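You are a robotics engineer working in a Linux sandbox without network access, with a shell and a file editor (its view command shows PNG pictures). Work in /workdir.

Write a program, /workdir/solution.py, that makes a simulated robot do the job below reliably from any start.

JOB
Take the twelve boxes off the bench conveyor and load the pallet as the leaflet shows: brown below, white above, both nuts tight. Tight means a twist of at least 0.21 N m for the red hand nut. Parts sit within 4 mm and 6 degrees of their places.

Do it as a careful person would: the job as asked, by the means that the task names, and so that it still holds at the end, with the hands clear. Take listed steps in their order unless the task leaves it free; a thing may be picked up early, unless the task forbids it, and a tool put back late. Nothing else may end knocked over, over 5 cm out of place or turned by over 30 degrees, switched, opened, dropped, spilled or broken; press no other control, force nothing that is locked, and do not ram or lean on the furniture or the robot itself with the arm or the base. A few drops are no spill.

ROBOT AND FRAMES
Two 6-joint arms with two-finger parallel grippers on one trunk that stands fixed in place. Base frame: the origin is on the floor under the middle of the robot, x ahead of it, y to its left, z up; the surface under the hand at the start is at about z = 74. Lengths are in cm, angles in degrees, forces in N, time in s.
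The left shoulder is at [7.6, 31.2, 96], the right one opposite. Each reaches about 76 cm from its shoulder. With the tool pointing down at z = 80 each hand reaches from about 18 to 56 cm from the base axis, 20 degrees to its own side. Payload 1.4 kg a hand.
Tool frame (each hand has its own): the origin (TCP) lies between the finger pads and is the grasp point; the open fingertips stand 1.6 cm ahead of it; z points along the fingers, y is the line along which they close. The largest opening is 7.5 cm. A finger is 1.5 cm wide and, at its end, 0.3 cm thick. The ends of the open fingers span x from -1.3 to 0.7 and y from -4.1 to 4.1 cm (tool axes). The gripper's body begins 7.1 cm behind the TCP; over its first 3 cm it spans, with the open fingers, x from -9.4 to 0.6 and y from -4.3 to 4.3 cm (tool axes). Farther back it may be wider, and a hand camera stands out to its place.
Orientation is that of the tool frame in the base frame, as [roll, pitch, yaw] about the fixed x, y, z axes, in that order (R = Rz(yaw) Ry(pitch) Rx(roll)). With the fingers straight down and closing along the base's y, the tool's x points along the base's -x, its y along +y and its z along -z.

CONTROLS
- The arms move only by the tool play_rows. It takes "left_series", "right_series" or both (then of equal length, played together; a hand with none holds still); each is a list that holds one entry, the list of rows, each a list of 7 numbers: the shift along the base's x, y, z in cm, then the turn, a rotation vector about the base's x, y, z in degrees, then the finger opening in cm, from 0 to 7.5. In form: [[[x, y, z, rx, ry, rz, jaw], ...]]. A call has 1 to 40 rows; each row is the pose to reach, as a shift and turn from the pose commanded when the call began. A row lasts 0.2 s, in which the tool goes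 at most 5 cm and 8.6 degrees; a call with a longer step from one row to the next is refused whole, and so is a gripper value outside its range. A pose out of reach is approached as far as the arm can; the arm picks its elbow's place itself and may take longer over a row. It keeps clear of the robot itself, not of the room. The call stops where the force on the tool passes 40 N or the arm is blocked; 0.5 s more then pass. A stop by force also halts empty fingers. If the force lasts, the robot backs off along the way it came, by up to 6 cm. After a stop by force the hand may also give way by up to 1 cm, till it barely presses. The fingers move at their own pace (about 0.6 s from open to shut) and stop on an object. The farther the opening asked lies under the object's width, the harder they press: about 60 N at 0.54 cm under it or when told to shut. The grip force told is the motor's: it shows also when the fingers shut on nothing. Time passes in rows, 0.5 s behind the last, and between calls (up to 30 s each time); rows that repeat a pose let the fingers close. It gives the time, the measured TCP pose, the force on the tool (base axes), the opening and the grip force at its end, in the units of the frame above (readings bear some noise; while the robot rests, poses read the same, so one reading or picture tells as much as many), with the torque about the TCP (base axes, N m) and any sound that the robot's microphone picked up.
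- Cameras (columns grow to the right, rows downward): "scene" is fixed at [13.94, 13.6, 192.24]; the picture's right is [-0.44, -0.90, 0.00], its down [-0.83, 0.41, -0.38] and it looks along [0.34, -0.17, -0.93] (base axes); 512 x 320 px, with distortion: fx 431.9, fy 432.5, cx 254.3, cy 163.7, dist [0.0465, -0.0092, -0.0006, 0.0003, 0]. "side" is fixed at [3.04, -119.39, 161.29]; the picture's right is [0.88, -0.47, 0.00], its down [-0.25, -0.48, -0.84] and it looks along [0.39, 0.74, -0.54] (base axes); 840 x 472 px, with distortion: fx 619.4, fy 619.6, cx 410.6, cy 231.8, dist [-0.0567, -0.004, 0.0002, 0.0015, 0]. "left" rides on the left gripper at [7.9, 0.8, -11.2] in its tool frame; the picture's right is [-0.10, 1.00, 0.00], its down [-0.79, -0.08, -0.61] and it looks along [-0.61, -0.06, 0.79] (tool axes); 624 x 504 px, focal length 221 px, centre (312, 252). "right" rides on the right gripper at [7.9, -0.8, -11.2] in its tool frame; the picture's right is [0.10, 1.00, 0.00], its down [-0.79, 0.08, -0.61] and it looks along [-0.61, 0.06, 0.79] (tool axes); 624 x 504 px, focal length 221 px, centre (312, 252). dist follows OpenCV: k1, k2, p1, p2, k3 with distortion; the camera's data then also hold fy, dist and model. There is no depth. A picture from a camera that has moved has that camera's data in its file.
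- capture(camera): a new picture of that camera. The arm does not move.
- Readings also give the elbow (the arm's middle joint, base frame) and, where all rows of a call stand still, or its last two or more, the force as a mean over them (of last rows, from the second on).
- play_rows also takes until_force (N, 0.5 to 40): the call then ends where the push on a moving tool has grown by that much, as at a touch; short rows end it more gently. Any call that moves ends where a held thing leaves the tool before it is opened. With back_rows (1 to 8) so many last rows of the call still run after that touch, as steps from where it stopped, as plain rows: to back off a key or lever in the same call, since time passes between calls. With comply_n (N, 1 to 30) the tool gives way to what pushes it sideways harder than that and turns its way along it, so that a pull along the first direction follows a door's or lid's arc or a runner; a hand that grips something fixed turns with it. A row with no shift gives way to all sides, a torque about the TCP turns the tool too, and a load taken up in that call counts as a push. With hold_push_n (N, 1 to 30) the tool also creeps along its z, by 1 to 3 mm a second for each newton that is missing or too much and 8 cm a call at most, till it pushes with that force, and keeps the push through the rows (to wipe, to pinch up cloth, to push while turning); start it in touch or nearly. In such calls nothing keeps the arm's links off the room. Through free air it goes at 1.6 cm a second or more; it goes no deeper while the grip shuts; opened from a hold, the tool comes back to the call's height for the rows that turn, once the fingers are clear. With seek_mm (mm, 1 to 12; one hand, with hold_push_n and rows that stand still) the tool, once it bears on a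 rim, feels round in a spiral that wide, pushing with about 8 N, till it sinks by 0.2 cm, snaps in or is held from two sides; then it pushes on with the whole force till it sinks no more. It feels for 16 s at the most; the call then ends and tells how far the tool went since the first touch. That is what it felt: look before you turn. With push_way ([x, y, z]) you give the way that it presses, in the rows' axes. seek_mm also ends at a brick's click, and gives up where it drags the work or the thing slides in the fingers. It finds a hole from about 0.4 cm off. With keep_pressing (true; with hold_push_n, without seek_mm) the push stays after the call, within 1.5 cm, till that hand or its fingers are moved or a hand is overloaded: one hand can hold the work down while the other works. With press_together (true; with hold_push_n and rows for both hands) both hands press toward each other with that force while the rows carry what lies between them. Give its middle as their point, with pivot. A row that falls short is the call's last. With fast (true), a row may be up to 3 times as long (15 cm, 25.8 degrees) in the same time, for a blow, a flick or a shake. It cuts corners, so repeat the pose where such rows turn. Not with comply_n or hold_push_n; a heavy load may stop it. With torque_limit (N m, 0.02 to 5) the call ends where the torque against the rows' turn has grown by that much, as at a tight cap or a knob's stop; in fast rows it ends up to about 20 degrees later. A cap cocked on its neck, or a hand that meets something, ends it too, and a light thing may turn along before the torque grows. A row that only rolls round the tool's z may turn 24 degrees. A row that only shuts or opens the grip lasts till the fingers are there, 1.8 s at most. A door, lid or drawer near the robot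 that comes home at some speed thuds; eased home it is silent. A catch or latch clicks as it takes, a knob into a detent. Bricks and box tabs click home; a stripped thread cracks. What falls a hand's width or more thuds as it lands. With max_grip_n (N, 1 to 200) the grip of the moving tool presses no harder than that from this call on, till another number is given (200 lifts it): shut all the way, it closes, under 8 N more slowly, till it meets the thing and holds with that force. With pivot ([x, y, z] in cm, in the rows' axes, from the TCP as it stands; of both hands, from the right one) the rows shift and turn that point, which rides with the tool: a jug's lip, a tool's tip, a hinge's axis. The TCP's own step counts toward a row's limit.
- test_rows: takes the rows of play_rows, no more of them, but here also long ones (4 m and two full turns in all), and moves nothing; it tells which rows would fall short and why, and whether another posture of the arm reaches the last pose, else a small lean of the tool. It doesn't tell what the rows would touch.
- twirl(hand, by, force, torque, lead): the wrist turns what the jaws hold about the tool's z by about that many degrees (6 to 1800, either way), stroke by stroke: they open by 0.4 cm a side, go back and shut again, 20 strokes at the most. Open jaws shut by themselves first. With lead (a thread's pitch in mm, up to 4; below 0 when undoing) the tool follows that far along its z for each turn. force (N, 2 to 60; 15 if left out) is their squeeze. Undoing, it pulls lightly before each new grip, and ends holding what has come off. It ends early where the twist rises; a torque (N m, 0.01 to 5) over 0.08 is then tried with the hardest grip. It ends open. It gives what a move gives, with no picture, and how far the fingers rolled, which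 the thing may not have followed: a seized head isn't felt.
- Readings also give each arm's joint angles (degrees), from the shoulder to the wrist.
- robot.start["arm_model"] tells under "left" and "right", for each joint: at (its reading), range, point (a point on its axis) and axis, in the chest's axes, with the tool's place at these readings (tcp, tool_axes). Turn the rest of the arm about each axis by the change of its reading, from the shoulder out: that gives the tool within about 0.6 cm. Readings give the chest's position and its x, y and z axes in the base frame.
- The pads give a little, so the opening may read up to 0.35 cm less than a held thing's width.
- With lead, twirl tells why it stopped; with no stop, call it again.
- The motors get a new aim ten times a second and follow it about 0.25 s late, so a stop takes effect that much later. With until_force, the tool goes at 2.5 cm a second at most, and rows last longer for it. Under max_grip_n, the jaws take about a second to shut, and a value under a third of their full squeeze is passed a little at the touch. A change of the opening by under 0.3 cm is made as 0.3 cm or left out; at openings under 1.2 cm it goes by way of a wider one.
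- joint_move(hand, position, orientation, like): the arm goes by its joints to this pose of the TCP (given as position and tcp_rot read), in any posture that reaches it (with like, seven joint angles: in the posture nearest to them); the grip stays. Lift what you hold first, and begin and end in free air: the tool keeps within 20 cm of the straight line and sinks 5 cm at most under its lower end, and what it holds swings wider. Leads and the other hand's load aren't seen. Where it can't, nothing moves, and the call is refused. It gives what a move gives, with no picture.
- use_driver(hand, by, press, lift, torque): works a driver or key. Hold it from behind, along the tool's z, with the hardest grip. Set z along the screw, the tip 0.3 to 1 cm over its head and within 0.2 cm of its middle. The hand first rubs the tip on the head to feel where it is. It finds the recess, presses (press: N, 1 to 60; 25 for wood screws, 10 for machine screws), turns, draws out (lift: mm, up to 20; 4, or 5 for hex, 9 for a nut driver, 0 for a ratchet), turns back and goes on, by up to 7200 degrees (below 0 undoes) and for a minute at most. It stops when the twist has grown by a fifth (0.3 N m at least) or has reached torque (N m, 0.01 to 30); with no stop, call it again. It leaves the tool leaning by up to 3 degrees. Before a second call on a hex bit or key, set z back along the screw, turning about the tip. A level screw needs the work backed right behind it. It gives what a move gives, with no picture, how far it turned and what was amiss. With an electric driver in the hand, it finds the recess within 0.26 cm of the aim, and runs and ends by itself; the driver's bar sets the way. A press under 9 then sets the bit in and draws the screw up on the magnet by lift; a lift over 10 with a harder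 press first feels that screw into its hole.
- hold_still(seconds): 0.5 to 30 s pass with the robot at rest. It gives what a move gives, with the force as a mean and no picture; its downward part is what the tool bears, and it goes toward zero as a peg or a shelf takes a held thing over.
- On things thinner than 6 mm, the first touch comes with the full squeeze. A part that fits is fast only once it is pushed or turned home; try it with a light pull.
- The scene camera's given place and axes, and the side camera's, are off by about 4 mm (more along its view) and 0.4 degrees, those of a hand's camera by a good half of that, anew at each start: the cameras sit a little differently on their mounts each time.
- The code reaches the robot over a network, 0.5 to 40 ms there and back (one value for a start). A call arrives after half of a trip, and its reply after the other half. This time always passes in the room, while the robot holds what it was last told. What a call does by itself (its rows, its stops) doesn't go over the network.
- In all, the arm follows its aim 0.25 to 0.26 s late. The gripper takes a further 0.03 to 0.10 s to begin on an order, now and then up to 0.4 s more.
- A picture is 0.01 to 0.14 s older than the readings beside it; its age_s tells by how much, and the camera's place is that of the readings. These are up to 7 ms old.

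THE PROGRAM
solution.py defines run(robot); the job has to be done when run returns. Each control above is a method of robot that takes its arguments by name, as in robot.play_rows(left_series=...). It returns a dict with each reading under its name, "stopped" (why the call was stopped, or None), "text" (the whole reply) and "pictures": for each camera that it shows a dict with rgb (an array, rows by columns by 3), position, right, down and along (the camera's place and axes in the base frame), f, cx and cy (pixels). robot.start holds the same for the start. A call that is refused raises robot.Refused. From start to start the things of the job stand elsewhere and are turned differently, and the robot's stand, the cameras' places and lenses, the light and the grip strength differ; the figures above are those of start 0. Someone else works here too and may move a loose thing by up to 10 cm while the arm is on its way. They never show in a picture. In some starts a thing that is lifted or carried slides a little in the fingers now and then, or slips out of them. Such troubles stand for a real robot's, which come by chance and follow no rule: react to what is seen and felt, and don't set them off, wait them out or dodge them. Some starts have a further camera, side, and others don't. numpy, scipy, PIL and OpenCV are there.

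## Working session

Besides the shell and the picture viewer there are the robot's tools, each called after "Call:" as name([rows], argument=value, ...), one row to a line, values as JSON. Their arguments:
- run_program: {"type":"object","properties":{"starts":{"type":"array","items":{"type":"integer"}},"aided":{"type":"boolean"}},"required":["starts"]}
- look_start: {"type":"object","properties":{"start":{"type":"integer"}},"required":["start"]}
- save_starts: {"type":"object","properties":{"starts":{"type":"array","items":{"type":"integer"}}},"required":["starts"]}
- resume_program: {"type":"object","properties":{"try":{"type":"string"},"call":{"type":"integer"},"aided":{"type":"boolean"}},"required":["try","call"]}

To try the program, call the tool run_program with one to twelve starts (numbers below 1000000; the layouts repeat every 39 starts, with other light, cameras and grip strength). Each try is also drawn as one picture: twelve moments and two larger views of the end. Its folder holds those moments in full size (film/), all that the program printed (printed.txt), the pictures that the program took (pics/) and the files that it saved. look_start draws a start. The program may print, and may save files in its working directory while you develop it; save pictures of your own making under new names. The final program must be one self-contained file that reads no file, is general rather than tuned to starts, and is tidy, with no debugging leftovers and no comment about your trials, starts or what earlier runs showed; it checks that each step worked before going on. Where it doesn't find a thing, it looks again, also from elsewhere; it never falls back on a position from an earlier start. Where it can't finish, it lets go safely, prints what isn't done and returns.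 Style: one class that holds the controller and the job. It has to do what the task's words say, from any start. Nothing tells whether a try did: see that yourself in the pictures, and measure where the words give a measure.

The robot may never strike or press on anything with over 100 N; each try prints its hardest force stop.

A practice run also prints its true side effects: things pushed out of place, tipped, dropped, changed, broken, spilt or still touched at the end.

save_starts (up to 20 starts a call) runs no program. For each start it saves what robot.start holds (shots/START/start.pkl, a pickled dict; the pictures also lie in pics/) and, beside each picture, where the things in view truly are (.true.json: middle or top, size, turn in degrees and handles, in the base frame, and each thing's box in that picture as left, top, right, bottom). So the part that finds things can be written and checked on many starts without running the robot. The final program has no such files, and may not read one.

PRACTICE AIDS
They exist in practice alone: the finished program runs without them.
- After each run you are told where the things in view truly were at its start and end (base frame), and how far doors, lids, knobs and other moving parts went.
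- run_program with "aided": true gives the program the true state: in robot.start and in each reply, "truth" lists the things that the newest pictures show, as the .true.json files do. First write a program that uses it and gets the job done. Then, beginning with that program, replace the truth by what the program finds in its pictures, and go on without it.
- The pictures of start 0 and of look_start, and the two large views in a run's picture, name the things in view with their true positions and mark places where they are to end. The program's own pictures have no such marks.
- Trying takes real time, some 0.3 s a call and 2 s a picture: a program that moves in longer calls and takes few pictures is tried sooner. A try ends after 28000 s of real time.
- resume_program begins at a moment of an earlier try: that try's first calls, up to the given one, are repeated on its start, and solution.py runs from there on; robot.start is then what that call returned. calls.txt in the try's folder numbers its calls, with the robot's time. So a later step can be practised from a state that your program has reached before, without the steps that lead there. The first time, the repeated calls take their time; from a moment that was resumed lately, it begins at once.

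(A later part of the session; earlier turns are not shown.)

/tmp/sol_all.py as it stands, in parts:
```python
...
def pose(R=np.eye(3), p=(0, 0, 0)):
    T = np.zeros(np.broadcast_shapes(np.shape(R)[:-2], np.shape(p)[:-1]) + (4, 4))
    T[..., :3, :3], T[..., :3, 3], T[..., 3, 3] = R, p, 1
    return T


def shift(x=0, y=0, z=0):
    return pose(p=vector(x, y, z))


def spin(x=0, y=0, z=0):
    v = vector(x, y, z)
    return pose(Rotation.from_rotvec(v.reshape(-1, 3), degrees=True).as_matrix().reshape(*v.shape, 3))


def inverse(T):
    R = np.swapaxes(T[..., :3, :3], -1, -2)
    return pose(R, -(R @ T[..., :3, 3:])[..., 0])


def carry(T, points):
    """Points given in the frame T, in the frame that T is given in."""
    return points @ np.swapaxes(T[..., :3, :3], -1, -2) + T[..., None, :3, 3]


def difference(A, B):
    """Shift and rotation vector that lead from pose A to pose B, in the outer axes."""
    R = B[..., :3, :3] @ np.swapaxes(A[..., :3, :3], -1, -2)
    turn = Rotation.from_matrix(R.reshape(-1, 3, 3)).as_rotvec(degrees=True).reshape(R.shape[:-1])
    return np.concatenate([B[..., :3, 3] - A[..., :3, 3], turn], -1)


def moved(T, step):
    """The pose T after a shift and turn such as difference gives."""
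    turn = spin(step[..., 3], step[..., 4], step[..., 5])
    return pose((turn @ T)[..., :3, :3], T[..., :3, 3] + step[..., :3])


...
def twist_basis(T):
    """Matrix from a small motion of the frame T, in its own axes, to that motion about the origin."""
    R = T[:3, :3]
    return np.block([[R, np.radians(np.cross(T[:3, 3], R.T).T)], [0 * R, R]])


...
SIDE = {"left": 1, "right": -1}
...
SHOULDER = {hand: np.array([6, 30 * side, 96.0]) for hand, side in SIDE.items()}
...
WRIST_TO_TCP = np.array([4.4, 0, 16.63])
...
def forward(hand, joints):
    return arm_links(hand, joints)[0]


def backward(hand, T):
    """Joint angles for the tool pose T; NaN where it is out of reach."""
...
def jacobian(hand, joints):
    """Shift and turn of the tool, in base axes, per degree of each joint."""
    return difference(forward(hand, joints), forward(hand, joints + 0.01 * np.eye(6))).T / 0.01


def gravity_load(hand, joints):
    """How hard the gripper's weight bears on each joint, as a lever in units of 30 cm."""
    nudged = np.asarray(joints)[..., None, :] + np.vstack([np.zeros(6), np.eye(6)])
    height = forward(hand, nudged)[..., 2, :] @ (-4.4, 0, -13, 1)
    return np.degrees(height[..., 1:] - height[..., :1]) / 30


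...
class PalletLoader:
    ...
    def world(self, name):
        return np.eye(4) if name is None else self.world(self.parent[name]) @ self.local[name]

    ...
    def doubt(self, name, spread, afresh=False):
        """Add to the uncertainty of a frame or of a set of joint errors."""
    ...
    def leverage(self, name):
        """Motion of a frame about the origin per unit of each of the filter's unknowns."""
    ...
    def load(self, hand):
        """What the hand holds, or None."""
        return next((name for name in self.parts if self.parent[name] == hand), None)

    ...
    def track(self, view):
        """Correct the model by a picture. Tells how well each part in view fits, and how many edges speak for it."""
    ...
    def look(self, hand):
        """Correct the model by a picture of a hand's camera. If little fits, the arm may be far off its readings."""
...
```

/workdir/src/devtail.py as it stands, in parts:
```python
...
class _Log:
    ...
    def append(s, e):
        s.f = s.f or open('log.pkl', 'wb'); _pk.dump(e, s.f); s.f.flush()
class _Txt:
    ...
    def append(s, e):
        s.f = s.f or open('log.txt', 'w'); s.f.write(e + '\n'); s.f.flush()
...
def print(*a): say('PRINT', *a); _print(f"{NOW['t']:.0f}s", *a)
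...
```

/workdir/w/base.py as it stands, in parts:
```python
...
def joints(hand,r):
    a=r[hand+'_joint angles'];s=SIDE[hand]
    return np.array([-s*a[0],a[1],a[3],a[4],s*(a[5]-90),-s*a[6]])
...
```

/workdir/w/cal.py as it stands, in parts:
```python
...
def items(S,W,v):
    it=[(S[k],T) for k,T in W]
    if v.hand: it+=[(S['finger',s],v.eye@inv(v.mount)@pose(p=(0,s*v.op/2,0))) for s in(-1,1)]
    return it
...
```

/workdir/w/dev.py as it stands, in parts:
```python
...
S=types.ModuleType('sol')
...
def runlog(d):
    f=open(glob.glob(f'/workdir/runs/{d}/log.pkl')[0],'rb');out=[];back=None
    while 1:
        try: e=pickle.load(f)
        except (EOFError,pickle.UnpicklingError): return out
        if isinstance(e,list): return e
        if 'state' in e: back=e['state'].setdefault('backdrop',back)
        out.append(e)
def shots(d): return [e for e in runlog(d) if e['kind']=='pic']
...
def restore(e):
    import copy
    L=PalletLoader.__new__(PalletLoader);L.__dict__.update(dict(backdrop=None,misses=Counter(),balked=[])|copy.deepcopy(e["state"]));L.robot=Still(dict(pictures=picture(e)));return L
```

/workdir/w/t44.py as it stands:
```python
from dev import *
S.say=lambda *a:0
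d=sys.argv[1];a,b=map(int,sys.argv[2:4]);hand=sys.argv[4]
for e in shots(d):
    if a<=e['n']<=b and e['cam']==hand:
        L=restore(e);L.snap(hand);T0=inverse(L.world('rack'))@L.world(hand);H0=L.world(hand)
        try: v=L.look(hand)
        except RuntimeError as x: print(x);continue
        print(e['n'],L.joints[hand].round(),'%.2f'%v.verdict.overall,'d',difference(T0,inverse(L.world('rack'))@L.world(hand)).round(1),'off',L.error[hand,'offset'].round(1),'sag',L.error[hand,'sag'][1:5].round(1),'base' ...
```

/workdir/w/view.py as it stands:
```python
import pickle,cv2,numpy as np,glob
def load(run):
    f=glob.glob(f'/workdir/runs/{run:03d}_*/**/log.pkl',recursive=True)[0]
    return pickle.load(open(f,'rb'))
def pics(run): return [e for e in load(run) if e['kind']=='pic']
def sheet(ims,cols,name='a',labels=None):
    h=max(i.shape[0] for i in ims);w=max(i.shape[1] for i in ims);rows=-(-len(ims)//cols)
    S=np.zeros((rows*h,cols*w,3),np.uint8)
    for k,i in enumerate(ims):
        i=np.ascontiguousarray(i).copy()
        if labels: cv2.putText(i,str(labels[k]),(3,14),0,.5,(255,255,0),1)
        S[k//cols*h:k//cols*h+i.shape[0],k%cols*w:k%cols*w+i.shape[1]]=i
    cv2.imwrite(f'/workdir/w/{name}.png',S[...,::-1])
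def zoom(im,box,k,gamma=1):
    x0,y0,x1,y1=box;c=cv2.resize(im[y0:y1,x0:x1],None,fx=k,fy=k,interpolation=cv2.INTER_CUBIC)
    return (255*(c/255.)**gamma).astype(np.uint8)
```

View /workdir/w/a.png

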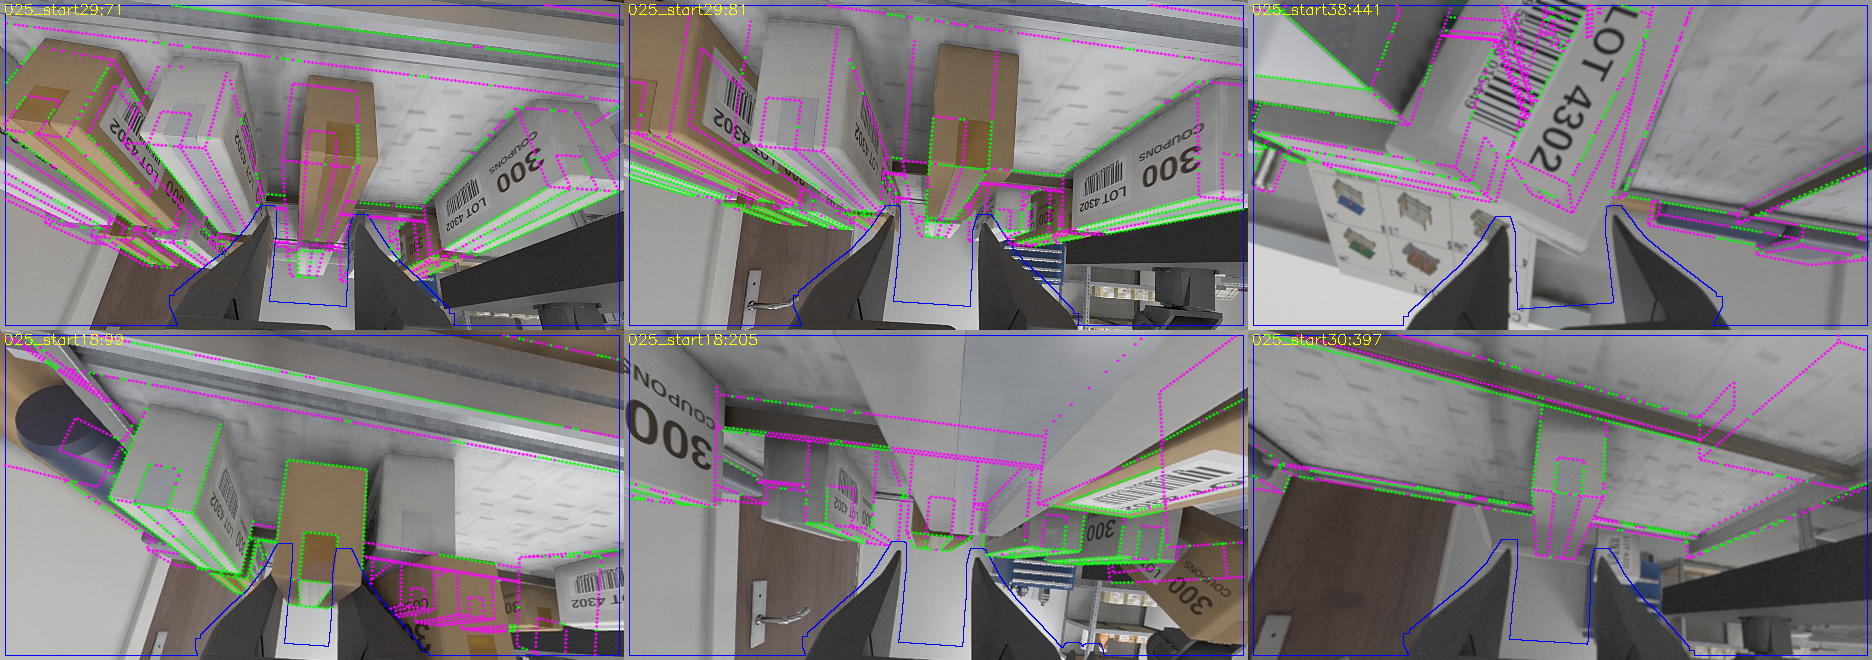

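```bash
cd /workdir/w; rm ../src/_res.py; python t44.py 025_start29 1 100 left; ./lg 025_start29 400 150 | grep -E '#(4[0-9]|5[0-9]|6[0-9]|7[0-9]) '
```

```text
8 [-40.  31.  76.  54.  -0.  -0.] 0.65 d [-0.3  0.5 -0.5  3.2  0.4 -2.5] off [-0.2  0.1  0.   2.   1.4  2.5] sag [-0.1 -0.1 -0.6  0. ] base [ 0.3 -0.1 -0.3]
10 [-27.  27.  78.  65.   2. -29.] 0.65 d [ 0.2 -0.2  0.  -0.2 -0.  -0.2] off [-0.2 -0.1  0.2  2.   1.2  2.6] sag [ 0.1 -0.3 -0.5 -0. ] base [ 1.  -0.5 -0.4]
84 #40 haul .4 [.52 -.01 .14 -.01 -1.17 -.1] [1.1, -.1, .6] 2.29
85 #41 haul .5 [.61 -.03 .19 .17 -1.29 -.42] [8.3, .8, -.7] 2.29
85 #42 haul .6 [.31 -.02 .12 .12 -1.03 -.92] [-.8, -.4, .5] 2.29
86 #43 haul .7 [.38 -. .16 .11 -.93 -.92] [6.2, -1.7, -.3] 2.29
87 #44 haul .8 [.4 -.04 .1 .22 -1.13 -.73] [1.4, .3, .3] 2.29
88 #45 haul .9 [.3 -.06 .14 -.08 -.44 -.8] [8.1, .2, .4] 2.29
88 #46 haul 1.0 [.2 -.07 .07 .15 -.52 -.32] [3.2, .3, 2.5] 2.33
89 #47 haul 1.0 [.21 -.07 .08 -.15 -.72 -.2] [6.4, -.6, 1.7] 2.33
90 #48 haul 1.0 [.16 -.06 .06 .06 -.41 -.11] [2.1, -.1, .5] 2.33
99 #54 hauled [-1.24 -.17 -. -.01 .01 -1.46]
99 #54 DONE bring the pallet within reach
99 #54 MOVE right b1 [38.03 11.38] -> pallet [-6.17 5.61] cost 6.46 grip [-1.42 . 5.27] [.28 . -.96] pitch .0 open 5.8
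108 #56 look {'b1': [169, .63]} bad []
110 #57 at grip [.07 -.14 .22 -.03 .04 -.13]
112 #58 closed 3.55 26.6
113 #60 lifted 3.55 in hand [-.03 .01 -.16 .1 -.54 .08] trim [.12 .11 -.55 .16 -.06 .1]
113 #60 place 1.39 [. . . . . 180.] 5.75
118 #62 REALIGN 0 .4 True
118 #62 REALIGN .3 .59 True
118 #62 look {'b1': [100, .71], 'pallet': [1840, .66]} bad []
118 #62 hover [-.91 -.02 1.26 -.48 .48 -.22] slid [.02 -.01 -.04 .06 .11 .02]
121 #64 settled [-.11 -.16 1. -.32 .3 -.16]
122 #65 down [-.57 -.06 -.48 -.41 .77 .17]
125 #69 look {'b1': [109, .57]} bad []
125 #69 sits True [.1 -.11 -. .19 .15 .54]
125 #69 MOVE right b3 [44.75 11.] -> pallet [6.17 5.61] cost 3.21 grip [-.42 . 4.38] [.53 . -.85] pitch .0 open 5.8
130 #71 REALIGN 0 .22 True
130 #71 REALIGN .3 .23 True
130 #71 REALIGN .6 .28 False
130 #71 PRINT Trouble: the right camera does not see what it should
146 #79 MOVE right b3 [44.75 11.04] -> pallet [6.17 5.61] cost 5.15 grip [-.59 . 4.24] [.74 . -.67] pitch .0 open 5.8
```

```bash
cd /workdir/w; python t44.py 025_start29 1 130 right; cat > t50.py <<'E'
from dev import *
for e in runlog(sys.argv[1]):
    if e['kind']=='move' and int(sys.argv[2])<=e['n']<=int(sys.argv[3]):
        r=e['reply'];h=sys.argv[4];side=SIDE[h];a=r[h+'_joint angles']
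        T=pose(Rotation.from_euler('xyz',r[h+'_tcp_rot'],degrees=True).as_matrix(),r[h+'_position'])
        j=np.array([-side*a[0],a[1],a[3],a[4],side*(a[5]-90),-side*a[6]])
        print(e['n'],T[:3,3].round(1),backward(h,T).round(1),(j-backward(h,T)).round(1))
E
python t50.py 025_start29 54 72 right
```

```text
14 [ 16.  30.  81.  65.  10. -68.] 0.62 d [-0.4 -0.8 -0.2 -3.   3.5  0.2] off [ 0.   0.1  0.1  3.7 -1.9 -0.2] sag [-0.1 -0.1 -0.1 -0. ] base [0.7 0.1 0.1]
16 [ -4.  25.  90.  56.   4. -24.] 0.53 d [ 0.1  0.   0.1 -0.1 -0.2  0.3] off [ 0.1  0.1  0.1  3.5 -1.5 -0.3] sag [-0.1 -0.1  0.2 -0. ] base [ 0.9 -0.8 -0. ]
21 [  6.  32. 113.  35.  17.  78.] 0.62 d [-0.3 -0.6 -0.  -0.5  0.1 -0. ] off [ 0.   0.1  0.2  3.7 -1.9 -0.3] sag [-0.1 -0.1  0.2 -0. ] base [ 0.8 -1.2  0. ]
25 [  7.  33. 111.  36.  18.  77.] 0.64 d [ 0.2  0.1 -0.1 -0.  -0.2  0. ] off [ 0.3  0.   0.2  3.6 -1.9  0.2] sag [-0.1 -0.1  0.4 -0.1] base [ 1.1 -1.4 -0.2]
27 [-39.  41. 101.  37. -13. -77.] 0.62 d [ 0.1  0.7 -0.3  0.8 -0.5  0. ] off [ 0.2  0.   1.1  3.1 -1.5  0. ] sag [-0.2 -0.6  0.  -0.2] base [ 2.7 -1.2 -0.4]
32 [-40.  39.  98.  41. -13. -79.] 0.53 d [ 0.   0.   0.  -0.1  0.   0. ] off [ 0.2 -0.1  1.1  3.  -1.5  0. ] sag [-0.1 -0.7  0.1 -0.2] base [ 2.7 -1.2 -0.4]
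34 [  9.  28. 107.  38.   1. -80.] 0.65 d [-0.   0.1 -0.   0.1  0.2  0.1] off [ 0.2  0.1  0.9  3.1 -1.6 -0. ] sag [-0.1 -0.5 -0.7 -0.3] base [ 2.2 -1.  -0.2]
56 [ 52.  53.  49.  60.  11. -33.] 0.59 d [-0.2 -0.1  0.3 -0.2 -0.   0. ] off [ 0.3  0.   0.9  3.6 -1.7 -0. ] sag [ 0.1 -0.4 -1.8 -0.3] base [ 2.3 -0.9 -0.4]
60 [ 52.  53.  50.  59.  11. -33.] 0.59 d [-0.1  0.1 -0.1 -0.2 -0.   0.3] off [ 0.3  0.1  0.9  3.5 -1.6 -0. ] sag [ 0.1 -0.4 -1.9 -0.3] base [ 2.4 -1.  -0.3]
62 [ 20.  66.  36.  69.  16. -66.] 0.59 d [-0.8 -0.1 -0.3 -0.  -0.1  0. ] off [ 0.3  0.1  0.8  3.5 -1.6 -0. ] sag [ 0.  -0.4 -1.9 -0.3] base [ 1.7 -1.1 -0.7]
69 [ 20.  66.  30.  72.  17. -67.] 0.50 d [-0.2 -0.2 -0.  -0.2  0.1  0.2] off [ 0.3 -0.1  0.6  4.1 -1.6 -0.2] sag [-0.  -0.3 -2.3 -0.3] base [ 1.8 -1.2 -1. ]
the right camera does not see what it should
81 [ 39.  45.  74.  20.  37. -38.] 0.55 d [ 0.9  0.3  0.3  0.  -0.1 -0.1] off [ 0.2 -0.1  0.6  4.  -1.7 -0.2] sag [-0.  -0.3 -2.2 -0.3] base [ 2.6 -0.8 -0.7]
85 [ 39.  44.  79.  18.  36. -37.] 0.53 d [-0.  -0.1 -0.1 -0.1  0.1 -0.2] off [ 0.3  0.   0.8  3.6 -1.9 -0. ] sag [-0.  -0.4 -2.2 -0.3] base [ 2.5 -0.9 -0.6]
97 [  0.  52.  50.  54.  32. -55.] 0.55 d [-0.2 -0.2 -0.   0.2 -0.   0. ] off [-0.1  0.2  0.6  3.8 -1.6 -0.4] sag [-0.1 -0.3 -2.4 -0.4] base [ 2.4 -0.7 -0.6]
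99 [  2.  73.  35.  57.  24. 102.] 0.55 d [-0.5  0.1 -0.  -0.5  1.5  0.2] off [ 0.   0.2  0.6  5.4 -2.  -0.5] sag [-0.1 -0.3 -2.3 -0.4] base [ 2.4 -0.6 -0.4]
105 [  2.  76.  29.  60.  24. 101.] 0.25 d [-0.1  0.2  0.1 -0.2 -0.2  0.6] off [ 0.   0.1  0.4  5.6 -2.1 -0.8] sag [-0.  -0.3 -2.2 -0.4] base [ 2.4 -0.5 -0.5]
107 [-5. 54. 66. 52. 26. 89.] 0.63 d [ 2.  -0.4  1.1  0.1 -4.1 -0.6] off [-0.  -0.1  0.2  1.8 -1.7 -0.3] sag [-0.1 -0.3 -2.3 -0.4] base [ 2.8 -0.8  0.2]
113 [-5. 56. 69. 53. 29. 89.] 0.57 d [-1.2  0.  -1.   0.2  2.5 -0. ] off [ 0.   0.1  0.4  3.9 -1.8 -0.2] sag [-0.1 -0.3 -2.2 -0.4] base [ 2.5 -0.9 -0.6]
123 [-5. 55. 63. 58. 28. 87.] 0.63 d [-0.1  0.1 -0.1  0.   0.1  0.2] off [ 0.  -0.2  0.2  4.3 -1.7 -0.3] sag [-0.1 -0.3 -2.1 -0.4] base [ 2.4 -0.9 -0.9]
55 [37.6 11.8 88.6] [ 52.1  52.9  49.2  59.6  11.1 -33.1] [-0.1 -0.  -0.1  0.1  0.   0. ]
57 [37.7 11.8 85.1] [ 51.9  53.6  55.8  52.2  11.1 -32.9] [ 0.   0.1 -0.1  0.  -0.   0. ]
58 [37.8 11.9 85.3] [ 51.9  53.4  55.6  52.3  11.1 -32.8] [ 0.  -0.   0.2 -0.2 -0.1  0. ]
59 [37.6 11.6 88.3] [ 51.9  53.   49.5  59.5  11.1 -32.9] [-0.  -0.   0.2 -0.1 -0.   0.1]
61 [ 56.  -10.6  83.7] [ 20.4  65.6  35.5  68.9  16.1 -65.6] [-0.   0.   0.1 -0.  -0.   0. ]
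63 [ 57.1 -10.6  83.9] [ 19.8  69.2  28.   71.9  16.9 -66.3] [-0.  -0.1  0.1 -0.   0.   0. ]
64 [ 56.8 -10.7  83.4] [ 20.   69.4  28.6  72.   16.2 -66.2] [ 0.   0.2 -0.4  0.3 -0.   0. ]
65 [ 56.4 -10.5  81.9] [ 20.3  68.   34.7  67.7  16.3 -66.3] [ 0.   0.2 -0.3  0.3 -0.  -0. ]
66 [ 56.7 -10.4  82.3] [ 20.3  67.   36.   66.2  16.4 -66.3] [ 0.  -0.1  0.1 -0.1 -0.1  0. ]
67 [ 56.8 -10.4  82.3] [ 20.2  67.1  35.7  66.4  16.4 -66.6] [ 0.1  0.   0.1 -0.1  0.  -0. ]
68 [ 56.7 -10.4  85.8] [ 20.2  66.   29.9  72.4  16.5 -66.7] [-0.  -0.1  0.3 -0.2 -0.   0. ]
70 [45.4 12.4 87.9] [ 42.9  56.9  47.   47.8  24.4 -41. ] [ 0.   0.  -0.1  0.1  0.   0. ]
72 [45.4 12.4 87.9] [ 42.9  56.9  47.   47.9  24.4 -41. ] [-0.   0.  -0.1  0.   0.   0. ]
```

```bash
cd /workdir/w; cat > t51.py <<'E'
from dev import *
for a in sys.argv[1:]:
  d,x,y=a.split(':')
  for e in shots(d):
    if int(x)<=e['n']<=int(y):
        L=restore(e);tr={t['name']:t for t in e['truth'] or []}
        k=[n for n in tr if 'pallet' in n]
        if k and 'pallet' in L.local:
            P=L.world('pallet');rows=solve(twist_basis(P),L.leverage('pallet')-L.leverage('rack'))
            r=[n for n in tr if 'rack' in n]
            print(d,e['n'],e['cam'],P[:2,3]-tr[k[0]]['centre'][:2],np.sqrt(np.diag(rows@L.covariance@rows.T))[[0,1,5]],L.world('rack')[:2,3]-tr[r[0]]['centre'][:2] if r else '')
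print(list(tr))
E
python t51.py 025_start29:10:82 024_start7:140:160 024_start17:40:70 024_start17:262:275
```

```text
025_start29 10 left [-0.62 -0.38] [0.05 0.04 0.17] 
025_start29 14 right [-0.58 -0.42] [0.04 0.03 0.12] 
025_start29 16 right [-0.54 -0.4 ] [0.03 0.02 0.1 ] 
025_start29 19 scene [-0.54 -0.4 ] [0.03 0.02 0.09] 
025_start29 21 right [-0.54 -0.4 ] [0.03 0.02 0.09] 
025_start29 25 right [-0.47 -0.4 ] [0.03 0.02 0.08] 
025_start29 27 right [-0.47 -0.41] [0.02 0.02 0.07] 
025_start29 32 right [-0.47 -0.41] [0.02 0.02 0.07] 
025_start29 34 right [-0.46 -0.4 ] [0.1  0.1  0.41] 
025_start29 54 scene [-1.13 -0.08] [1.2 1.2 6. ] 
025_start29 56 right [-0.54 -0.21] [0.05 0.04 0.2 ] 
025_start29 60 right [-0.53 -0.2 ] [0.05 0.04 0.2 ] 
025_start29 62 right [-0.53 -0.2 ] [0.05 0.04 0.2 ] 
025_start29 69 right [-0.56 -0.27] [0.11 0.11 0.42] 
025_start29 71 right [-0.56 -0.29] [0.04 0.04 0.15] 
025_start29 79 scene [-0.56 -0.29] [0.04 0.04 0.15] 
025_start29 81 right [-0.56 -0.27] [0.03 0.03 0.12] 
024_start7 140 left [ 0.97 -0.84] [0.03 0.03 0.11] 
024_start7 145 left [ 0.97 -0.84] [0.03 0.02 0.11] 
024_start7 147 left [ 0.97 -0.84] [0.03 0.02 0.11] 
024_start7 152 left [ 0.97 -0.84] [0.03 0.02 0.11] 
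024_start7 154 left [ 0.97 -0.85] [0.03 0.02 0.11] 
024_start17 56 scene [-1.56  0.97] [1.2 1.2 6. ] 
024_start17 58 left [-1.1  0.9] [0.05 0.05 0.23] 
024_start17 62 left [-1.11  0.91] [0.05 0.05 0.23] 
024_start17 64 left [-1.11  0.91] [0.05 0.05 0.23] 
024_start17 262 left [-0.95  0.77] [0.03 0.02 0.09] 
024_start17 264 left [-0.95  0.77] [0.03 0.02 0.09] 
024_start17 269 left [-0.95  0.77] [0.03 0.02 0.09] 
024_start17 271 left [-0.95  0.77] [0.03 0.02 0.09] 
['transit pallet', 'brown coupon box', 'white coupon box', 'layer plate', 'corner post']
```

```bash
cd /workdir/w; cat > t52.py <<'E'
# free camera poses for arm-model fitting
from dev import *
S.say=lambda *a:0
for d in sys.argv[1:]:
    out=[];last={}
    for e in shots(d):
        h=e['cam']
        if h not in SIDE: continue
        L=restore(e)
        if h in last and np.abs(last[h]-L.joints[h]).max()<4: continue
        last[h]=L.joints[h]
        try: v=L.look(h)
        except RuntimeError: continue
        L.doubt(v.frame,(.25,.25,.25,.8,.8,.8));r=L.track(v)
        T=L.world(v.frame);rows=solve(twist_basis(T),L.leverage(v.frame)-L.leverage('rack'))
        out.append(dict(n=e['n'],h=h,j=L.joints[h].copy(),T=inverse(L.world('rack'))@T,C=rows@L.covariance@rows.T,q=r.overall,rack=L.world('rack'),load=L.load(h),cam=L.local[v.frame],pic={k:x for k,x in e['pic'].items() if k!='rgb'},reading=L.reading[h]))
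    pickle.dump(out,open(f'free_{d}.pkl','wb'));print(d,len(out),flush=True)
E
export OMP_NUM_THREADS=1; time (python t52.py 024_start7 024_start17 024_start13 025_start29 & python t52.py 024_start1 024_start19 024_start51 024_start3; wait)
```

```text
024_start1 62
024_start7 81
024_start19 93
024_start17 90
024_start51 74
024_start13 82
024_start3 57
025_start29 29
real	3m5.602s
user	5m53.812s
sys	0m6.399s
```

```bash
cd /workdir/w; cat > t53.py <<'E'
from dev import *
from scipy.optimize import least_squares
D=[]
for f in sorted(glob.glob('free_*.pkl')):
    o=pickle.load(open(f,'rb'))
    for h in SIDE:
        es=[e for e in o if e['h']==h and e['q']>.45]
        if len(es)>=10: D.append((f[5:-4],h,es))
def fit(h,es,feats=None,sd=(),play=(.1,.07,.07,.15,.15,.15)):
    J=np.array([e['j'] for e in es]);T=es[-1]['rack']@np.array([e['T'] for e in es]);p=es[0]['pic'];u,_,v=np.linalg.svd(np.c_[p['right'],p['down'],p['along']])
    cam=inverse(es[0]['reading'])@pose(u@v,p['position']);G=gravity_load(h,J)
    Ws=[]
    for e,t in zip(es,T):
        H=forward(h,e['j']);B=solve(twist_basis(t),twist_basis(pose(p=H[:3,3]))@jacobian(h,e['j']))*play
        Ws.append(np.linalg.inv(np.linalg.cholesky(e['C']+B@B.T+np.diag([.04]*3+[.1]*3)**2)))
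    Ws=np.array(Ws);s0=np.r_[2.5,2.5,1.2,.5,.9,.5,.5,.7,.7,3.5,3,3,.001,.5,.7,2.5,1.2,.001,.2,.2,.2,.3,.3,.3,sd]
    def model(x):
        x=x*s0;q=J+x[6:12]+x[12:18]*G;post=np.eye(4);pre=np.eye(4)
        if feats: q,pre,post=feats(h,J,G,q,x)
        return pre@moved(np.eye(4),x[:6])@forward(h,q)@post,cam@moved(np.eye(4),x[18:24])
    def res(x):
        H,c=model(x);r=np.einsum('nij,nj->ni',Ws,difference(np.eye(4),inverse(H@c)@T));n=norm(r,axis=1,keepdims=True)
        return np.r_[(r*np.sqrt(np.log1p(n**2/16)*16)/n).ravel(),x]
    r=least_squares(res,np.zeros(len(s0)));H,c=model(r.x);d=difference(H,T@inverse(c));R=spin(z=-J[:,0])[:,:3,:3]
    d=np.c_[np.einsum('nij,nj->ni',R,d[:,:3]),np.einsum('nij,nj->ni',R,d[:,3:])]
    return 2*r.cost+np.linalg.slogdet(r.jac.T@r.jac)[1],r.x*s0,d,J,G
if __name__=='__main__':
  for d_,h,es in D:
    c,x,d,J,G=fit(h,es);print(d_,h,len(es),'%.0f'%c,'rms',np.sqrt((d**2).mean(0)),'base',x[:3].round(1),'off',x[6:12].round(1),'sag',x[13:17].round(1))
    for e,r,j in zip(es,d,J):
        if norm(r[:3])>.55: print('      ',e['n'],j.round(),r.round(1),'%.2f'%e['q'],e['load'])
E
python t53.py
```

```text
024_start1 right 52 273 rms [0.04 0.09 0.05 0.19 0.18 0.14] base [ 2.3 -1.3 -0.3] off [-0.3  0.3  0.7 -0.5  0.9 -3.8] sag [-0.4  0.  -1.9 -2.5]
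024_start13 left 24 197 rms [0.05 0.11 0.07 0.18 0.18 0.21] base [ 1.8  0.6 -0.3] off [-0.1  0.2  0.3 -1.7  1.5 -1.5] sag [-0.3  0.1 -0.4 -0.7]
024_start13 right 57 282 rms [0.05 0.09 0.04 0.15 0.16 0.15] base [ 3.1  0.2 -0.7] off [-0.2 -0.   0.2 -0.8  0.2  0.8] sag [-0.5  0.  -1.9 -3. ]
024_start17 left 44 376 rms [0.12 0.13 0.1  0.42 0.43 0.16] base [ 1.3  0.7 -0.7] off [-0.3  0.3 -0.5  4.4  2.   1.5] sag [-0.6  0.8 -2.3 -0.6]
       27 [ 37.  31. 122.  35. -14. -47.] [-0.2 -0.4  0.4  1.2 -0.8  0.2] 0.48 nut 1
024_start17 right 40 270 rms [0.06 0.1  0.07 0.16 0.19 0.15] base [-0.2  0.5 -0.1] off [-0.  -0.1  0.3 -1.6  0.7 -0.9] sag [-0.4  0.1 -1.5 -2. ]
024_start19 left 32 252 rms [0.08 0.1  0.07 0.21 0.29 0.18] base [-0.7 -2.1 -0.1] off [-0.3  0.7 -0.1 -1.1  2.3  3.2] sag [-0.3 -0.  -0.5 -0.8]
024_start19 right 59 308 rms [0.06 0.1  0.05 0.16 0.2  0.16] base [ 0.2 -1.4 -0.7] off [-0.1  0.2  0.  -1.7 -0.3 -0.5] sag [-0.5  0.  -1.6 -2.3]
024_start3 left 34 220 rms [0.04 0.13 0.05 0.17 0.15 0.14] base [ 0.6 -1.   0. ] off [ 0.5 -0.2  0.4  0.3 -1.1  0.8] sag [-0.4  0.4 -0.7 -1.2]
024_start3 right 22 157 rms [0.06 0.09 0.04 0.09 0.16 0.18] base [ 1.7 -1.3 -0.4] off [ 0.1 -0.4  0.3 -0.3  0.2  2.6] sag [-0.4 -0.2 -2.2 -0.6]
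024_start51 left 38 252 rms [0.06 0.13 0.05 0.26 0.19 0.13] base [ 1.2  0.1 -0.4] off [ 0.2  0.3 -0.2 -1.6 -1.1  2.8] sag [-0.4  0.4 -1.2 -0.6]
024_start51 right 36 214 rms [0.06 0.08 0.05 0.16 0.16 0.14] base [ 1.  -0.3 -0.5] off [ 0.1 -0.1  0.1 -2.6 -1.2  3.3] sag [-0.5  0.3 -1.9 -2.3]
024_start7 left 25 345 rms [0.39 0.13 0.48 0.42 0.8  0.24] base [ 3.3 -0.8 -0.7] off [-0.1  0.3 -0.4  5.   1.9  3. ] sag [-0.6  0.5 -1.6 -0.2]
       154 [ -6.  64.  35.  55. -17.  84.] [-1.1 -0.3 -1.4  0.7  2.  -0.2] 0.56 None
       253 [-31.  65.  32.  52. -44.  53.] [-1.5  0.  -1.8 -0.1  3.1  0.1] 0.52 white box 1
       338 [-40.  37.  79.  69.   8.  46.] [ 0.4 -0.3  0.4  1.1  1.1 -0.5] 0.52 None
024_start7 right 56 321 rms [0.05 0.1  0.05 0.17 0.19 0.17] base [ 1.1 -1.1  0.1] off [ 0.1 -0.   0.1 -1.  -0.4 -0. ] sag [-0.3 -0.2 -1.8 -3.4]
025_start29 left 10 112 rms [0.04 0.1  0.07 0.13 0.11 0.1 ] base [ 1.3 -0.6 -0.1] off [-0.   1.  -0.6  2.   0.8  2.6] sag [-0.6  0.6 -1.3 -0.1]
025_start29 right 18 341 rms [0.45 0.14 0.35 0.28 0.8  0.18] base [ 2.2 -0.7 -0.8] off [ 0.1  0.2 -0.5  4.7 -1.5 -0.4] sag [-0.2 -0.1 -2.8 -1.8]
       62 [ 20.  66.  36.  69.  16. -66.] [-0.6  0.2 -0.2 -0.2  0.   0.1] 0.59 brown box 1
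       69 [ 20.  66.  30.  72.  17. -67.] [-0.8 -0.  -0.3 -0.1  0.1  0.1] 0.58 None
       105 [  2.  76.  29.  60.  24. 101.] [-0.7  0.3  0.2 -0.5  0.4  0.5] 0.47 brown box 3
       107 [-5. 54. 66. 52. 26. 89.] [ 1.3  0.1  1.4 -0.2 -3.1 -0.1] 0.64 brown box 3
```

```bash
cd /workdir/w; cat > t54.py <<'E'
from t53 import *
def campose(p): u,_,v=np.linalg.svd(np.c_[p['right'],p['down'],p['along']]);return pose(u@v,p['position'])
for d_,h,es in D:
    cam=inverse(es[0]['reading'])@campose(es[0]['pic']);ds=np.array([difference(e['reading'],campose(e['pic'])@inverse(cam)) for e in es])
    print(d_,h,np.abs(ds).max(0),[e['n'] for e,x in zip(es,ds) if norm(x[:3])>.1])
print(es[0]['pic'])
E
python t54.py; python t50.py 025_start29 97 114 right;python t50.py 024_start7 150 160 left; ./lg 024_start7 2000 170 | grep -E '#(15[2-9]|25[1-5]) '
```

```text
024_start1 right [0.19 0.09 0.06 0.11 0.12 0.06] [16, 42, 118, 135, 143, 168, 287, 295, 328, 346, 355]
024_start13 left [0.04 0.08 0.06 0.16 0.18 0.11] []
024_start13 right [0.16 0.24 0.09 0.22 0.2  0.13] [16, 21, 27, 32, 34, 40, 45, 47, 74, 82, 88, 90, 96, 104, 110, 137, 145, 151, 203, 209, 238, 244, 252, 260, 265, 276, 311, 318, 360, 366, 427, 433, 444, 451, 469, 478, 484, 495, 524, 620, 784]
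024_start17 left [0.09 0.05 0.08 0.13 0.15 0.13] [64]
024_start17 right [0.11 0.19 0.1  0.16 0.18 0.11] [76, 82, 142, 148, 316, 343, 438, 444, 516, 522, 568, 576, 587, 594, 606, 646, 675, 937]
024_start19 left [0.06 0.05 0.05 0.14 0.09 0.1 ] []
024_start19 right [0.15 0.15 0.08 0.08 0.07 0.13] [21, 27, 34, 40, 45, 47, 70, 92, 98, 106, 112, 121, 128, 135, 181, 188, 256, 264, 297, 303, 311, 332, 338, 344, 346, 352, 397, 403, 450, 457, 463, 540, 551, 559, 573, 579, 602, 613, 780, 809]
024_start3 left [0.05 0.05 0.08 0.12 0.11 0.07] []
024_start3 right [0.15 0.17 0.1  0.1  0.1  0.08] [16, 21, 43, 263, 265, 272, 280, 282, 391, 398]
024_start51 left [0.04 0.04 0.07 0.13 0.17 0.1 ] []
024_start51 right [0.11 0.1  0.05 0.2  0.22 0.14] [49, 236, 410, 667]
024_start7 left [0.05 0.06 0.14 0.2  0.22 0.13] [253]
024_start7 right [0.17 0.21 0.14 0.1  0.11 0.11] [21, 43, 59, 65, 74, 82, 88, 108, 115, 181, 188, 212, 214, 222, 236, 272, 278, 280, 288, 304, 342, 346, 348, 356, 358, 376, 382, 391, 412, 418, 427, 436, 447, 453, 464, 483, 512]
025_start29 left [0.04 0.04 0.05 0.05 0.1  0.09] []
025_start29 right [0.13 0.21 0.13 0.14 0.13 0.11] [16, 21, 27, 32, 81, 99, 105, 107, 123, 179]
{'position': array([ 44.87, -29.41, 100.64]), 'right': array([-1.  , -0.  , -0.02]), 'down': array([-0.01,  0.66,  0.75]), 'along': array([ 0.01,  0.75, -0.66]), 'f': 220.7, 'cx': 312.0, 'cy': 252.0, 'age_s': 0.117}
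98 [ 64.3 -16.9  82.4] [  2.3  72.8  34.7  57.2  24.4 101.8] [ 0.  -0.2  0.5 -0.3 -0.   0.1]
100 [ 65.6 -16.9  79.8] [  2.1  77.9  31.   53.5  24.7 101.3] [-0.  -0.1  0.   0.1 -0.1  0.1]
101 [ 65.5 -17.   79.5] [  2.1  77.7  32.   52.9  24.5 101. ] [ 0.   0.1 -0.3  0.3  0.1 -0. ]
102 [ 65.5 -17.1  79.6] [  2.1  77.9  30.9  53.9  23.9 101. ] [ 0.  -0.1  0.3 -0.2  0.1 -0. ]
103 [ 65.5 -17.   79.6] [  2.2  78.   31.   53.8  24.1 101. ] [ 0.  -0.1  0.  -0.1 -0.   0.1]
104 [ 64.7 -17.   81.8] [  2.2  76.3  28.8  59.5  24.2 101.1] [ 0.   0.1 -0.2  0.3 -0.1 -0.1]
106 [ 57.  -23.1  84.2] [-5.  54.  66.3 51.9 26.2 89.4] [-0.  -0.1 -0.   0.  -0.1  0. ]
108 [ 54.5 -22.7  81.6] [-4.8 54.5 71.1 51.8 26.3 89.1] [-0.  -0.   0.1 -0.1  0.  -0.1]
109 [ 54.4 -22.7  81.5] [-4.8 55.  70.7 52.5 26.6 89.1] [-0.1 -0.1  0.1 -0.1  0.   0. ]
110 [ 54.6 -22.6  81.3] [-5.  56.1 69.5 52.9 27.6 89. ] [ 0.   0.  -0.   0.1  0.1  0. ]
111 [ 54.7 -22.5  81.4] [-5.2 56.3 69.3 52.9 28.7 89.2] [ 0.  -0.  -0.   0.1 -0.   0. ]
112 [ 54.5 -22.5  81.4] [-5.1 56.1 69.4 53.4 28.6 89.2] [ 0.  -0.   0.1  0.  -0.  -0. ]
114 [ 55.  -22.8  81.6] [-5.1 57.5 65.9 55.6 27.3 87.3] [ 0.   0.   0.   0.1  0.  -0. ]
150 [40.  36.1 78.7] [  9.1  27.5 116.4  23.5  -2.2  17.2] [-0.1  0.1 -0.  -0.  -0.  -0. ]
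151 [40.  36.  82.5] [  8.9  22.3 114.   31.   -2.2  17.1] [-0.1  0.  -0.1  0.1  0.  -0. ]
153 [66.9 23.4 87.8] [ -5.6  63.6  34.9  55.1 -16.6  84.1] [ 0.  -0.1  0.2 -0.1  0.  -0. ]
155 [69.8 23.5 87.8] [ -5.2  68.9  26.8  52.7 -17.3  84. ] [-0.  -0.2  0.5 -0.4  0.  -0.1]
156 [68.6 23.4 84.7] [ -5.3  70.4  29.1  53.2 -17.2  84. ] [ 0.  -0.1  0.1 -0.1  0.1 -0.1]
157 [68.2 23.6 84.1] [ -5.2  70.3  30.2  53.  -17.2  83.9] [-0.  -0.2  0.4 -0.2  0.   0.1]
158 [68.3 23.6 86.8] [ -5.2  68.5  28.1  55.7 -17.   83.9] [ 0.  -0.1  0.3 -0.1  0.  -0. ]
159 [67.8 23.8 89.6] [ -5.1  64.6  30.   56.8 -16.9  84. ] [ 0.  -0.2  0.3 -0.2 -0.1 -0. ]
160 [  5.8  55.7 106.8] [ 92.4 -16.6 100.2  68.1  -2.2  -3.2] [-0.  -0.   0.  -0.   0.1 -0.1]
275 #152 look {'w3': [173, .75]} bad []
275 #152 sits True [.05 .12 .16 .63 -.52 .03]
275 #152 MOVE left b5 [69.42 22.77] -> None [45.63 10.24] cost 30.28 grip [.22 . 4.47] [-.28 . -.96] pitch 20.0 open 7.09
282 #154 REALIGN 0 .17 True
282 #154 REALIGN .3 .15 False
282 #154 REALIGN .6 .53 True
282 #154 look {'b5': [242, .55]} bad ['w2']
286 #155 at grip [.53 -.17 1.55 -.23 -3.18 -.08]
287 #156 PRINT Trouble: something is in the way of the left fingers
452 #251 lifted 3.58 in hand [.02 .05 -.15 .37 -1.06 .34] trim [.01 -.52 -.3 -.26 -.16 .08]
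452 #251 place 5.36 [. . . . . 180.] 4.18
455 #253 REALIGN 0 .04 True
455 #253 REALIGN .3 .05 False
455 #253 REALIGN .6 .52 True
455 #253 look {'w1': [85, .73], 'pallet': [745, .48]} bad []
455 #253 hover [-.94 .84 .75 1.22 1.42 .01] slid [.02 -.01 .06 .29 .38 -.01]
```

```bash
cd /workdir/w; cat > t55.py <<'E'
from t53 import *
def f1(h,J,G,q,x):
    # share of the position error that is taken back
    d=forward(h,q)[:,:3,3]-forward(h,J)[:,:3,3]
    return q,pose(p=-x[24]*d),np.eye(4)
for d_,h,es in D:
    c,x,d,J,G=fit(h,es);c1,x1,d1,_,_=fit(h,es,f1,[1.]);B=moved(np.eye(4),x[:6])
    print(d_,h,'%.0f %.0f'%(c,c1),'share %.2f'%x1[24],'off',x[9:12].round(1),'shoulder shift',(carry(B,SHOULDER[h][None])[0]-SHOULDER[h]).round(1),x[3:6].round(1))
    if (d_,h) in (('024_start17','left'),('024_start7','left')):
        for e,r,j in zip(es,d,J):
            if j[2]<55 or norm(r[:3])>.3: print('      ',e['n'],j.round(),r.round(1),'%.2f'%e['q'],e['load'])
E
python t55.py
```

```text
024_start1 right 273 277 share 0.06 off [-0.5  0.9 -3.8] shoulder shift [-0.  -0.4  0.1] [-0.5 -1.3 -0.3]
024_start13 left 197 200 share -0.29 off [-1.7  1.5 -1.5] shoulder shift [-0.3  0.2 -0.1] [ 0.2 -1.3 -0.1]
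024_start13 right 282 285 share 0.12 off [-0.8  0.2  0.8] shoulder shift [-0.1  0.3 -0.5] [-0.  -1.8 -0.1]
024_start17 left 376 380 share -0.06 off [4.4 2.  1.5] shoulder shift [ 0.2  0.7 -0.6] [ 0.  -0.8 -0.3]
       8 [-33.  35.  70.  67.  -9.  49.] [ 0.2  0.2  0.1 -0.   0.4  0.2] 0.59 None
       10 [-18.  26.  78.  68.  -1. -30.] [ 0.2 -0.2 -0.  -0.   0.3 -0.2] 0.65 None
       27 [ 37.  31. 122.  35. -14. -47.] [-0.2 -0.4  0.4  1.2 -0.8  0.2] 0.48 nut 1
       64 [ -23.   73.   31.   64.  -25. -115.] [-0.4  0.1 -0.3  0.1  0.5 -0.1] 0.54 brown box 1
       92 [-31.  68.  30.  59. -19.  58.] [-0.2  0.  -0.2 -0.1  0.2 -0.2] 0.65 None
       99 [-30.  64.  38.  55. -20.  58.] [ 0.  -0.  -0.   0.   0.1 -0.1] 0.65 brown box 1
       101 [-30.  69.  31.  58. -21.  59.] [-0.2  0.1 -0.1  0.1  0.2 -0.2] 0.67 brown box 1
       119 [-33.  63.  41.  60. -23.  55.] [ 0.   0.  -0.   0.   0.1 -0. ] 0.59 brown box 5
       158 [-10.  55.  48.  65. -26.  85.] [ 0.1  0.2  0.   0.  -0.1  0.2] 0.54 None
       173 [  2.  64.  31.  67.   4. -85.] [-0.1 -0.2 -0.  -0.3 -0.  -0.2] 0.58 None
       262 [-23.  62.  36.  48. -54.  54.] [-0.  -0.2 -0.1 -0.1  0.  -0.3] 0.54 None
       292 [ -18.   66.   41.   57.  -40. -113.] [ 0.1  0.   0.  -0.  -0.   0. ] 0.52 white box 1
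       304 [ -19.   65.   36.   61.  -41. -113.] [-0.1 -0.1 -0.   0.  -0.  -0.1] 0.64 None
       333 [-32.  58.  39.  62. -29.  54.] [ 0.   0.1  0.   0.1 -0.2  0. ] 0.49 white box 6
       377 [ -6.  61.  40.  54. -39.  77.] [ 0.  -0.2  0.   0.  -0.1 -0.1] 0.54 None
       386 [-44.  56.  44.  46. -31.  38.] [ 0.1  0.1  0.1  0.3 -0.   0.2] 0.48 white box 5
       392 [-45.  53.  49.  43. -30.  39.] [ 0.1  0.   0.1  0.2 -0.1  0.1] 0.47 None
       400 [ -17.   67.   35.   65.  -43. -109.] [-0.1 -0.   0.   0.  -0.1  0. ] 0.51 None
       414 [-17.  63.  34.  56. -51.  66.] [ 0.  -0.2 -0.  -0.  -0.2 -0.4] 0.45 post 1
       423 [-13.  61.  45.  52. -62.  67.] [ 0.  -0.   0.1 -0.1 -0.   0. ] 0.51 post 1
       432 [-14.  61.  40.  56. -61.  67.] [-0.  -0.   0.  -0.1 -0.1 -0. ] 0.49 None
       434 [ -13.   66.   35.   66.  -41. -106.] [-0.1 -0.2  0.  -0.2 -0.1 -0.3] 0.51 None
       623 [ 49.  12. 149.  13. -28. -97.] [-0.  -0.1 -0.4  2.2  2.5 -0.2] 0.80 None
       629 [ -34.   55.   44.   70.  -26. -110.] [-0.   0.1 -0.1  0.3 -0.3  0.1] 0.62 nut 1
       640 [ -33.   55.   38.   76.  -28. -110.] [-0.1 -0.2  0.   0.3 -0.4 -0.1] 0.65 None
024_start17 right 270 275 share -0.15 off [-1.6  0.7 -0.9] shoulder shift [-1.5  0.7  0.1] [-0.1 -0.8 -0. ]
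024_start19 left 252 256 share -0.09 off [-1.1  2.3  3.2] shoulder shift [-1.7 -0.9 -0.4] [-0.7 -0.7 -0.3]
024_start19 right 308 309 share 0.26 off [-1.7 -0.3 -0.5] shoulder shift [-2.3 -0.4 -0.2] [-0.6 -1.4 -0.1]
024_start3 left 220 220 share 0.22 off [ 0.3 -1.1  0.8] shoulder shift [ 0.3 -0.8 -0. ] [-0.1 -0.   0.4]
024_start3 right 157 157 share 0.27 off [-0.3  0.2  2.6] shoulder shift [ 0.7 -0.9 -0.3] [-0.2 -0.6  0.1]
024_start51 left 252 256 share -0.10 off [-1.6 -1.1  2.8] shoulder shift [-0.7 -0.2 -0.2] [ 0.2 -1.1  0.2]
024_start51 right 214 217 share 0.12 off [-2.6 -1.2  3.3] shoulder shift [-1.1 -0.4 -0.4] [ 0.1 -1.3  0.1]
024_start7 left 345 350 share -0.06 off [5.  1.9 3. ] shoulder shift [ 2.6 -1.1 -0.5] [ 0.2 -0.5 -0.2]
       92 [ -2.  56.  47.  72.  -2. -94.] [-0.1  0.1  0.1 -0.2 -0.   0.1] 0.61 None
       125 [-15.  55.  48.  52. -23.  75.] [-0.   0.1  0.1 -0.2 -0.2  0.1] 0.54 None
       140 [-9. 52. 54. 53. -8. 78.] [ 0.1 -0.   0.1  0.1 -0.1 -0. ] 0.61 None
       147 [  9.  25. 115.  27.  -2.  17.] [-0.3  0.3  0.3  1.3 -0.3  0.5] 0.47 white box 3
       152 [  9.  22. 114.  31.  -2.  17.] [-0.4  0.2  0.3  0.7 -0.   0.6] 0.60 None
       154 [ -6.  64.  35.  55. -17.  84.] [-1.1 -0.3 -1.4  0.7  2.  -0.2] 0.56 None
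       164 [ -1.  54.  55.  38.  -3. -92.] [ 0.1  0.   0.  -0.1  0.1  0.1] 0.65 None
       253 [-31.  65.  32.  52. -44.  53.] [-1.5  0.  -1.8 -0.1  3.1  0.1] 0.52 white box 1
       314 [-37.  59.  39.  59. -30.  52.] [-0.2  0.  -0.1  0.   0.1 -0.1] 0.54 white box 3
       322 [-38.  54.  43.  58. -31.  51.] [-0.  -0.   0.   0.3 -0.  -0.1] 0.51 None
       324 [ -12.   61.   45.   41.   -6. -102.] [ 0.  -0.  -0.1 -0.2 -0.5 -0.4] 0.61 None
       338 [-40.  37.  79.  69.   8.  46.] [ 0.4 -0.3  0.4  1.1  1.1 -0.5] 0.52 None
024_start7 right 321 323 share 0.13 off [-1.  -0.4 -0. ] shoulder shift [ 0.8 -0.9  0.2] [-0.1 -0.2  0.1]
025_start29 left 112 116 share -0.12 off [2.  0.8 2.6] shoulder shift [ 0.  -0.1 -0.2] [-0.3 -0.8 -0. ]
025_start29 right 341 339 share -0.16 off [ 4.7 -1.5 -0.4] shoulder shift [ 1.1  0.1 -0.5] [-0.4 -0.7  0.2]
```

```bash
cd /workdir/w; cat > t56.py <<'E'
from t53 import *
def over(h,T):
    w=T[:3,3]-T[:3,:3]@WRIST_TO_TCP-SHOULDER[h];s=np.arctan2(w[1],w[0]);out=np.cos(s)*T[0,:3]+np.sin(s)*T[1,:3];rise=np.arctan2(T[2,2],out[2])
    return np.hypot(norm(w[:2])-2-7.4*np.cos(rise),w[2]-7.4*np.sin(rise))-51.624
for d_,h,es in D:
    c,x,d,J,G=fit(h,es);e=[e for e in shots(d_) if e['cam']=='scene'][1];L=restore(e);g=L.world('pallet')[:2,3]-[t for t in e['truth'] if 'pallet' in t['name']][0]['centre'][:2]
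    rows=[]
    for e,r,j in zip(es,d,J):
        T=shift(*-g)@es[-1]['rack']@e['T']@inverse(e['cam']*0+es[-1]['cam']);rows.append((over(h,T),over(h,e['reading']),r[0],e['n']))
    print(d_,h,g,' '.join('%.1f/%.1f:%.1f#%d'%r for r in sorted(rows)[::-1][:8]))
E
python t56.py
```

```text
Traceback (most recent call last):
  File "/workdir/w/t56.py", line 6, in <module>
    c,x,d,J,G=fit(h,es);e=[e for e in shots(d_) if e['cam']=='scene'][1];L=restore(e);g=L.world('pallet')[:2,3]-[t for t in e['truth'] if 'pallet' in t['name']][0]['centre'][:2]
                                                                                        ~~~~~~~^^^^^^^^^^
  File "/tmp/sol_all.py", line 678, in world
    return np.eye(4) if name is None else self.world(self.parent[name]) @ self.local[name]
                                                     ~~~~~~~~~~~^^^^^^
KeyError: 'pallet'
```

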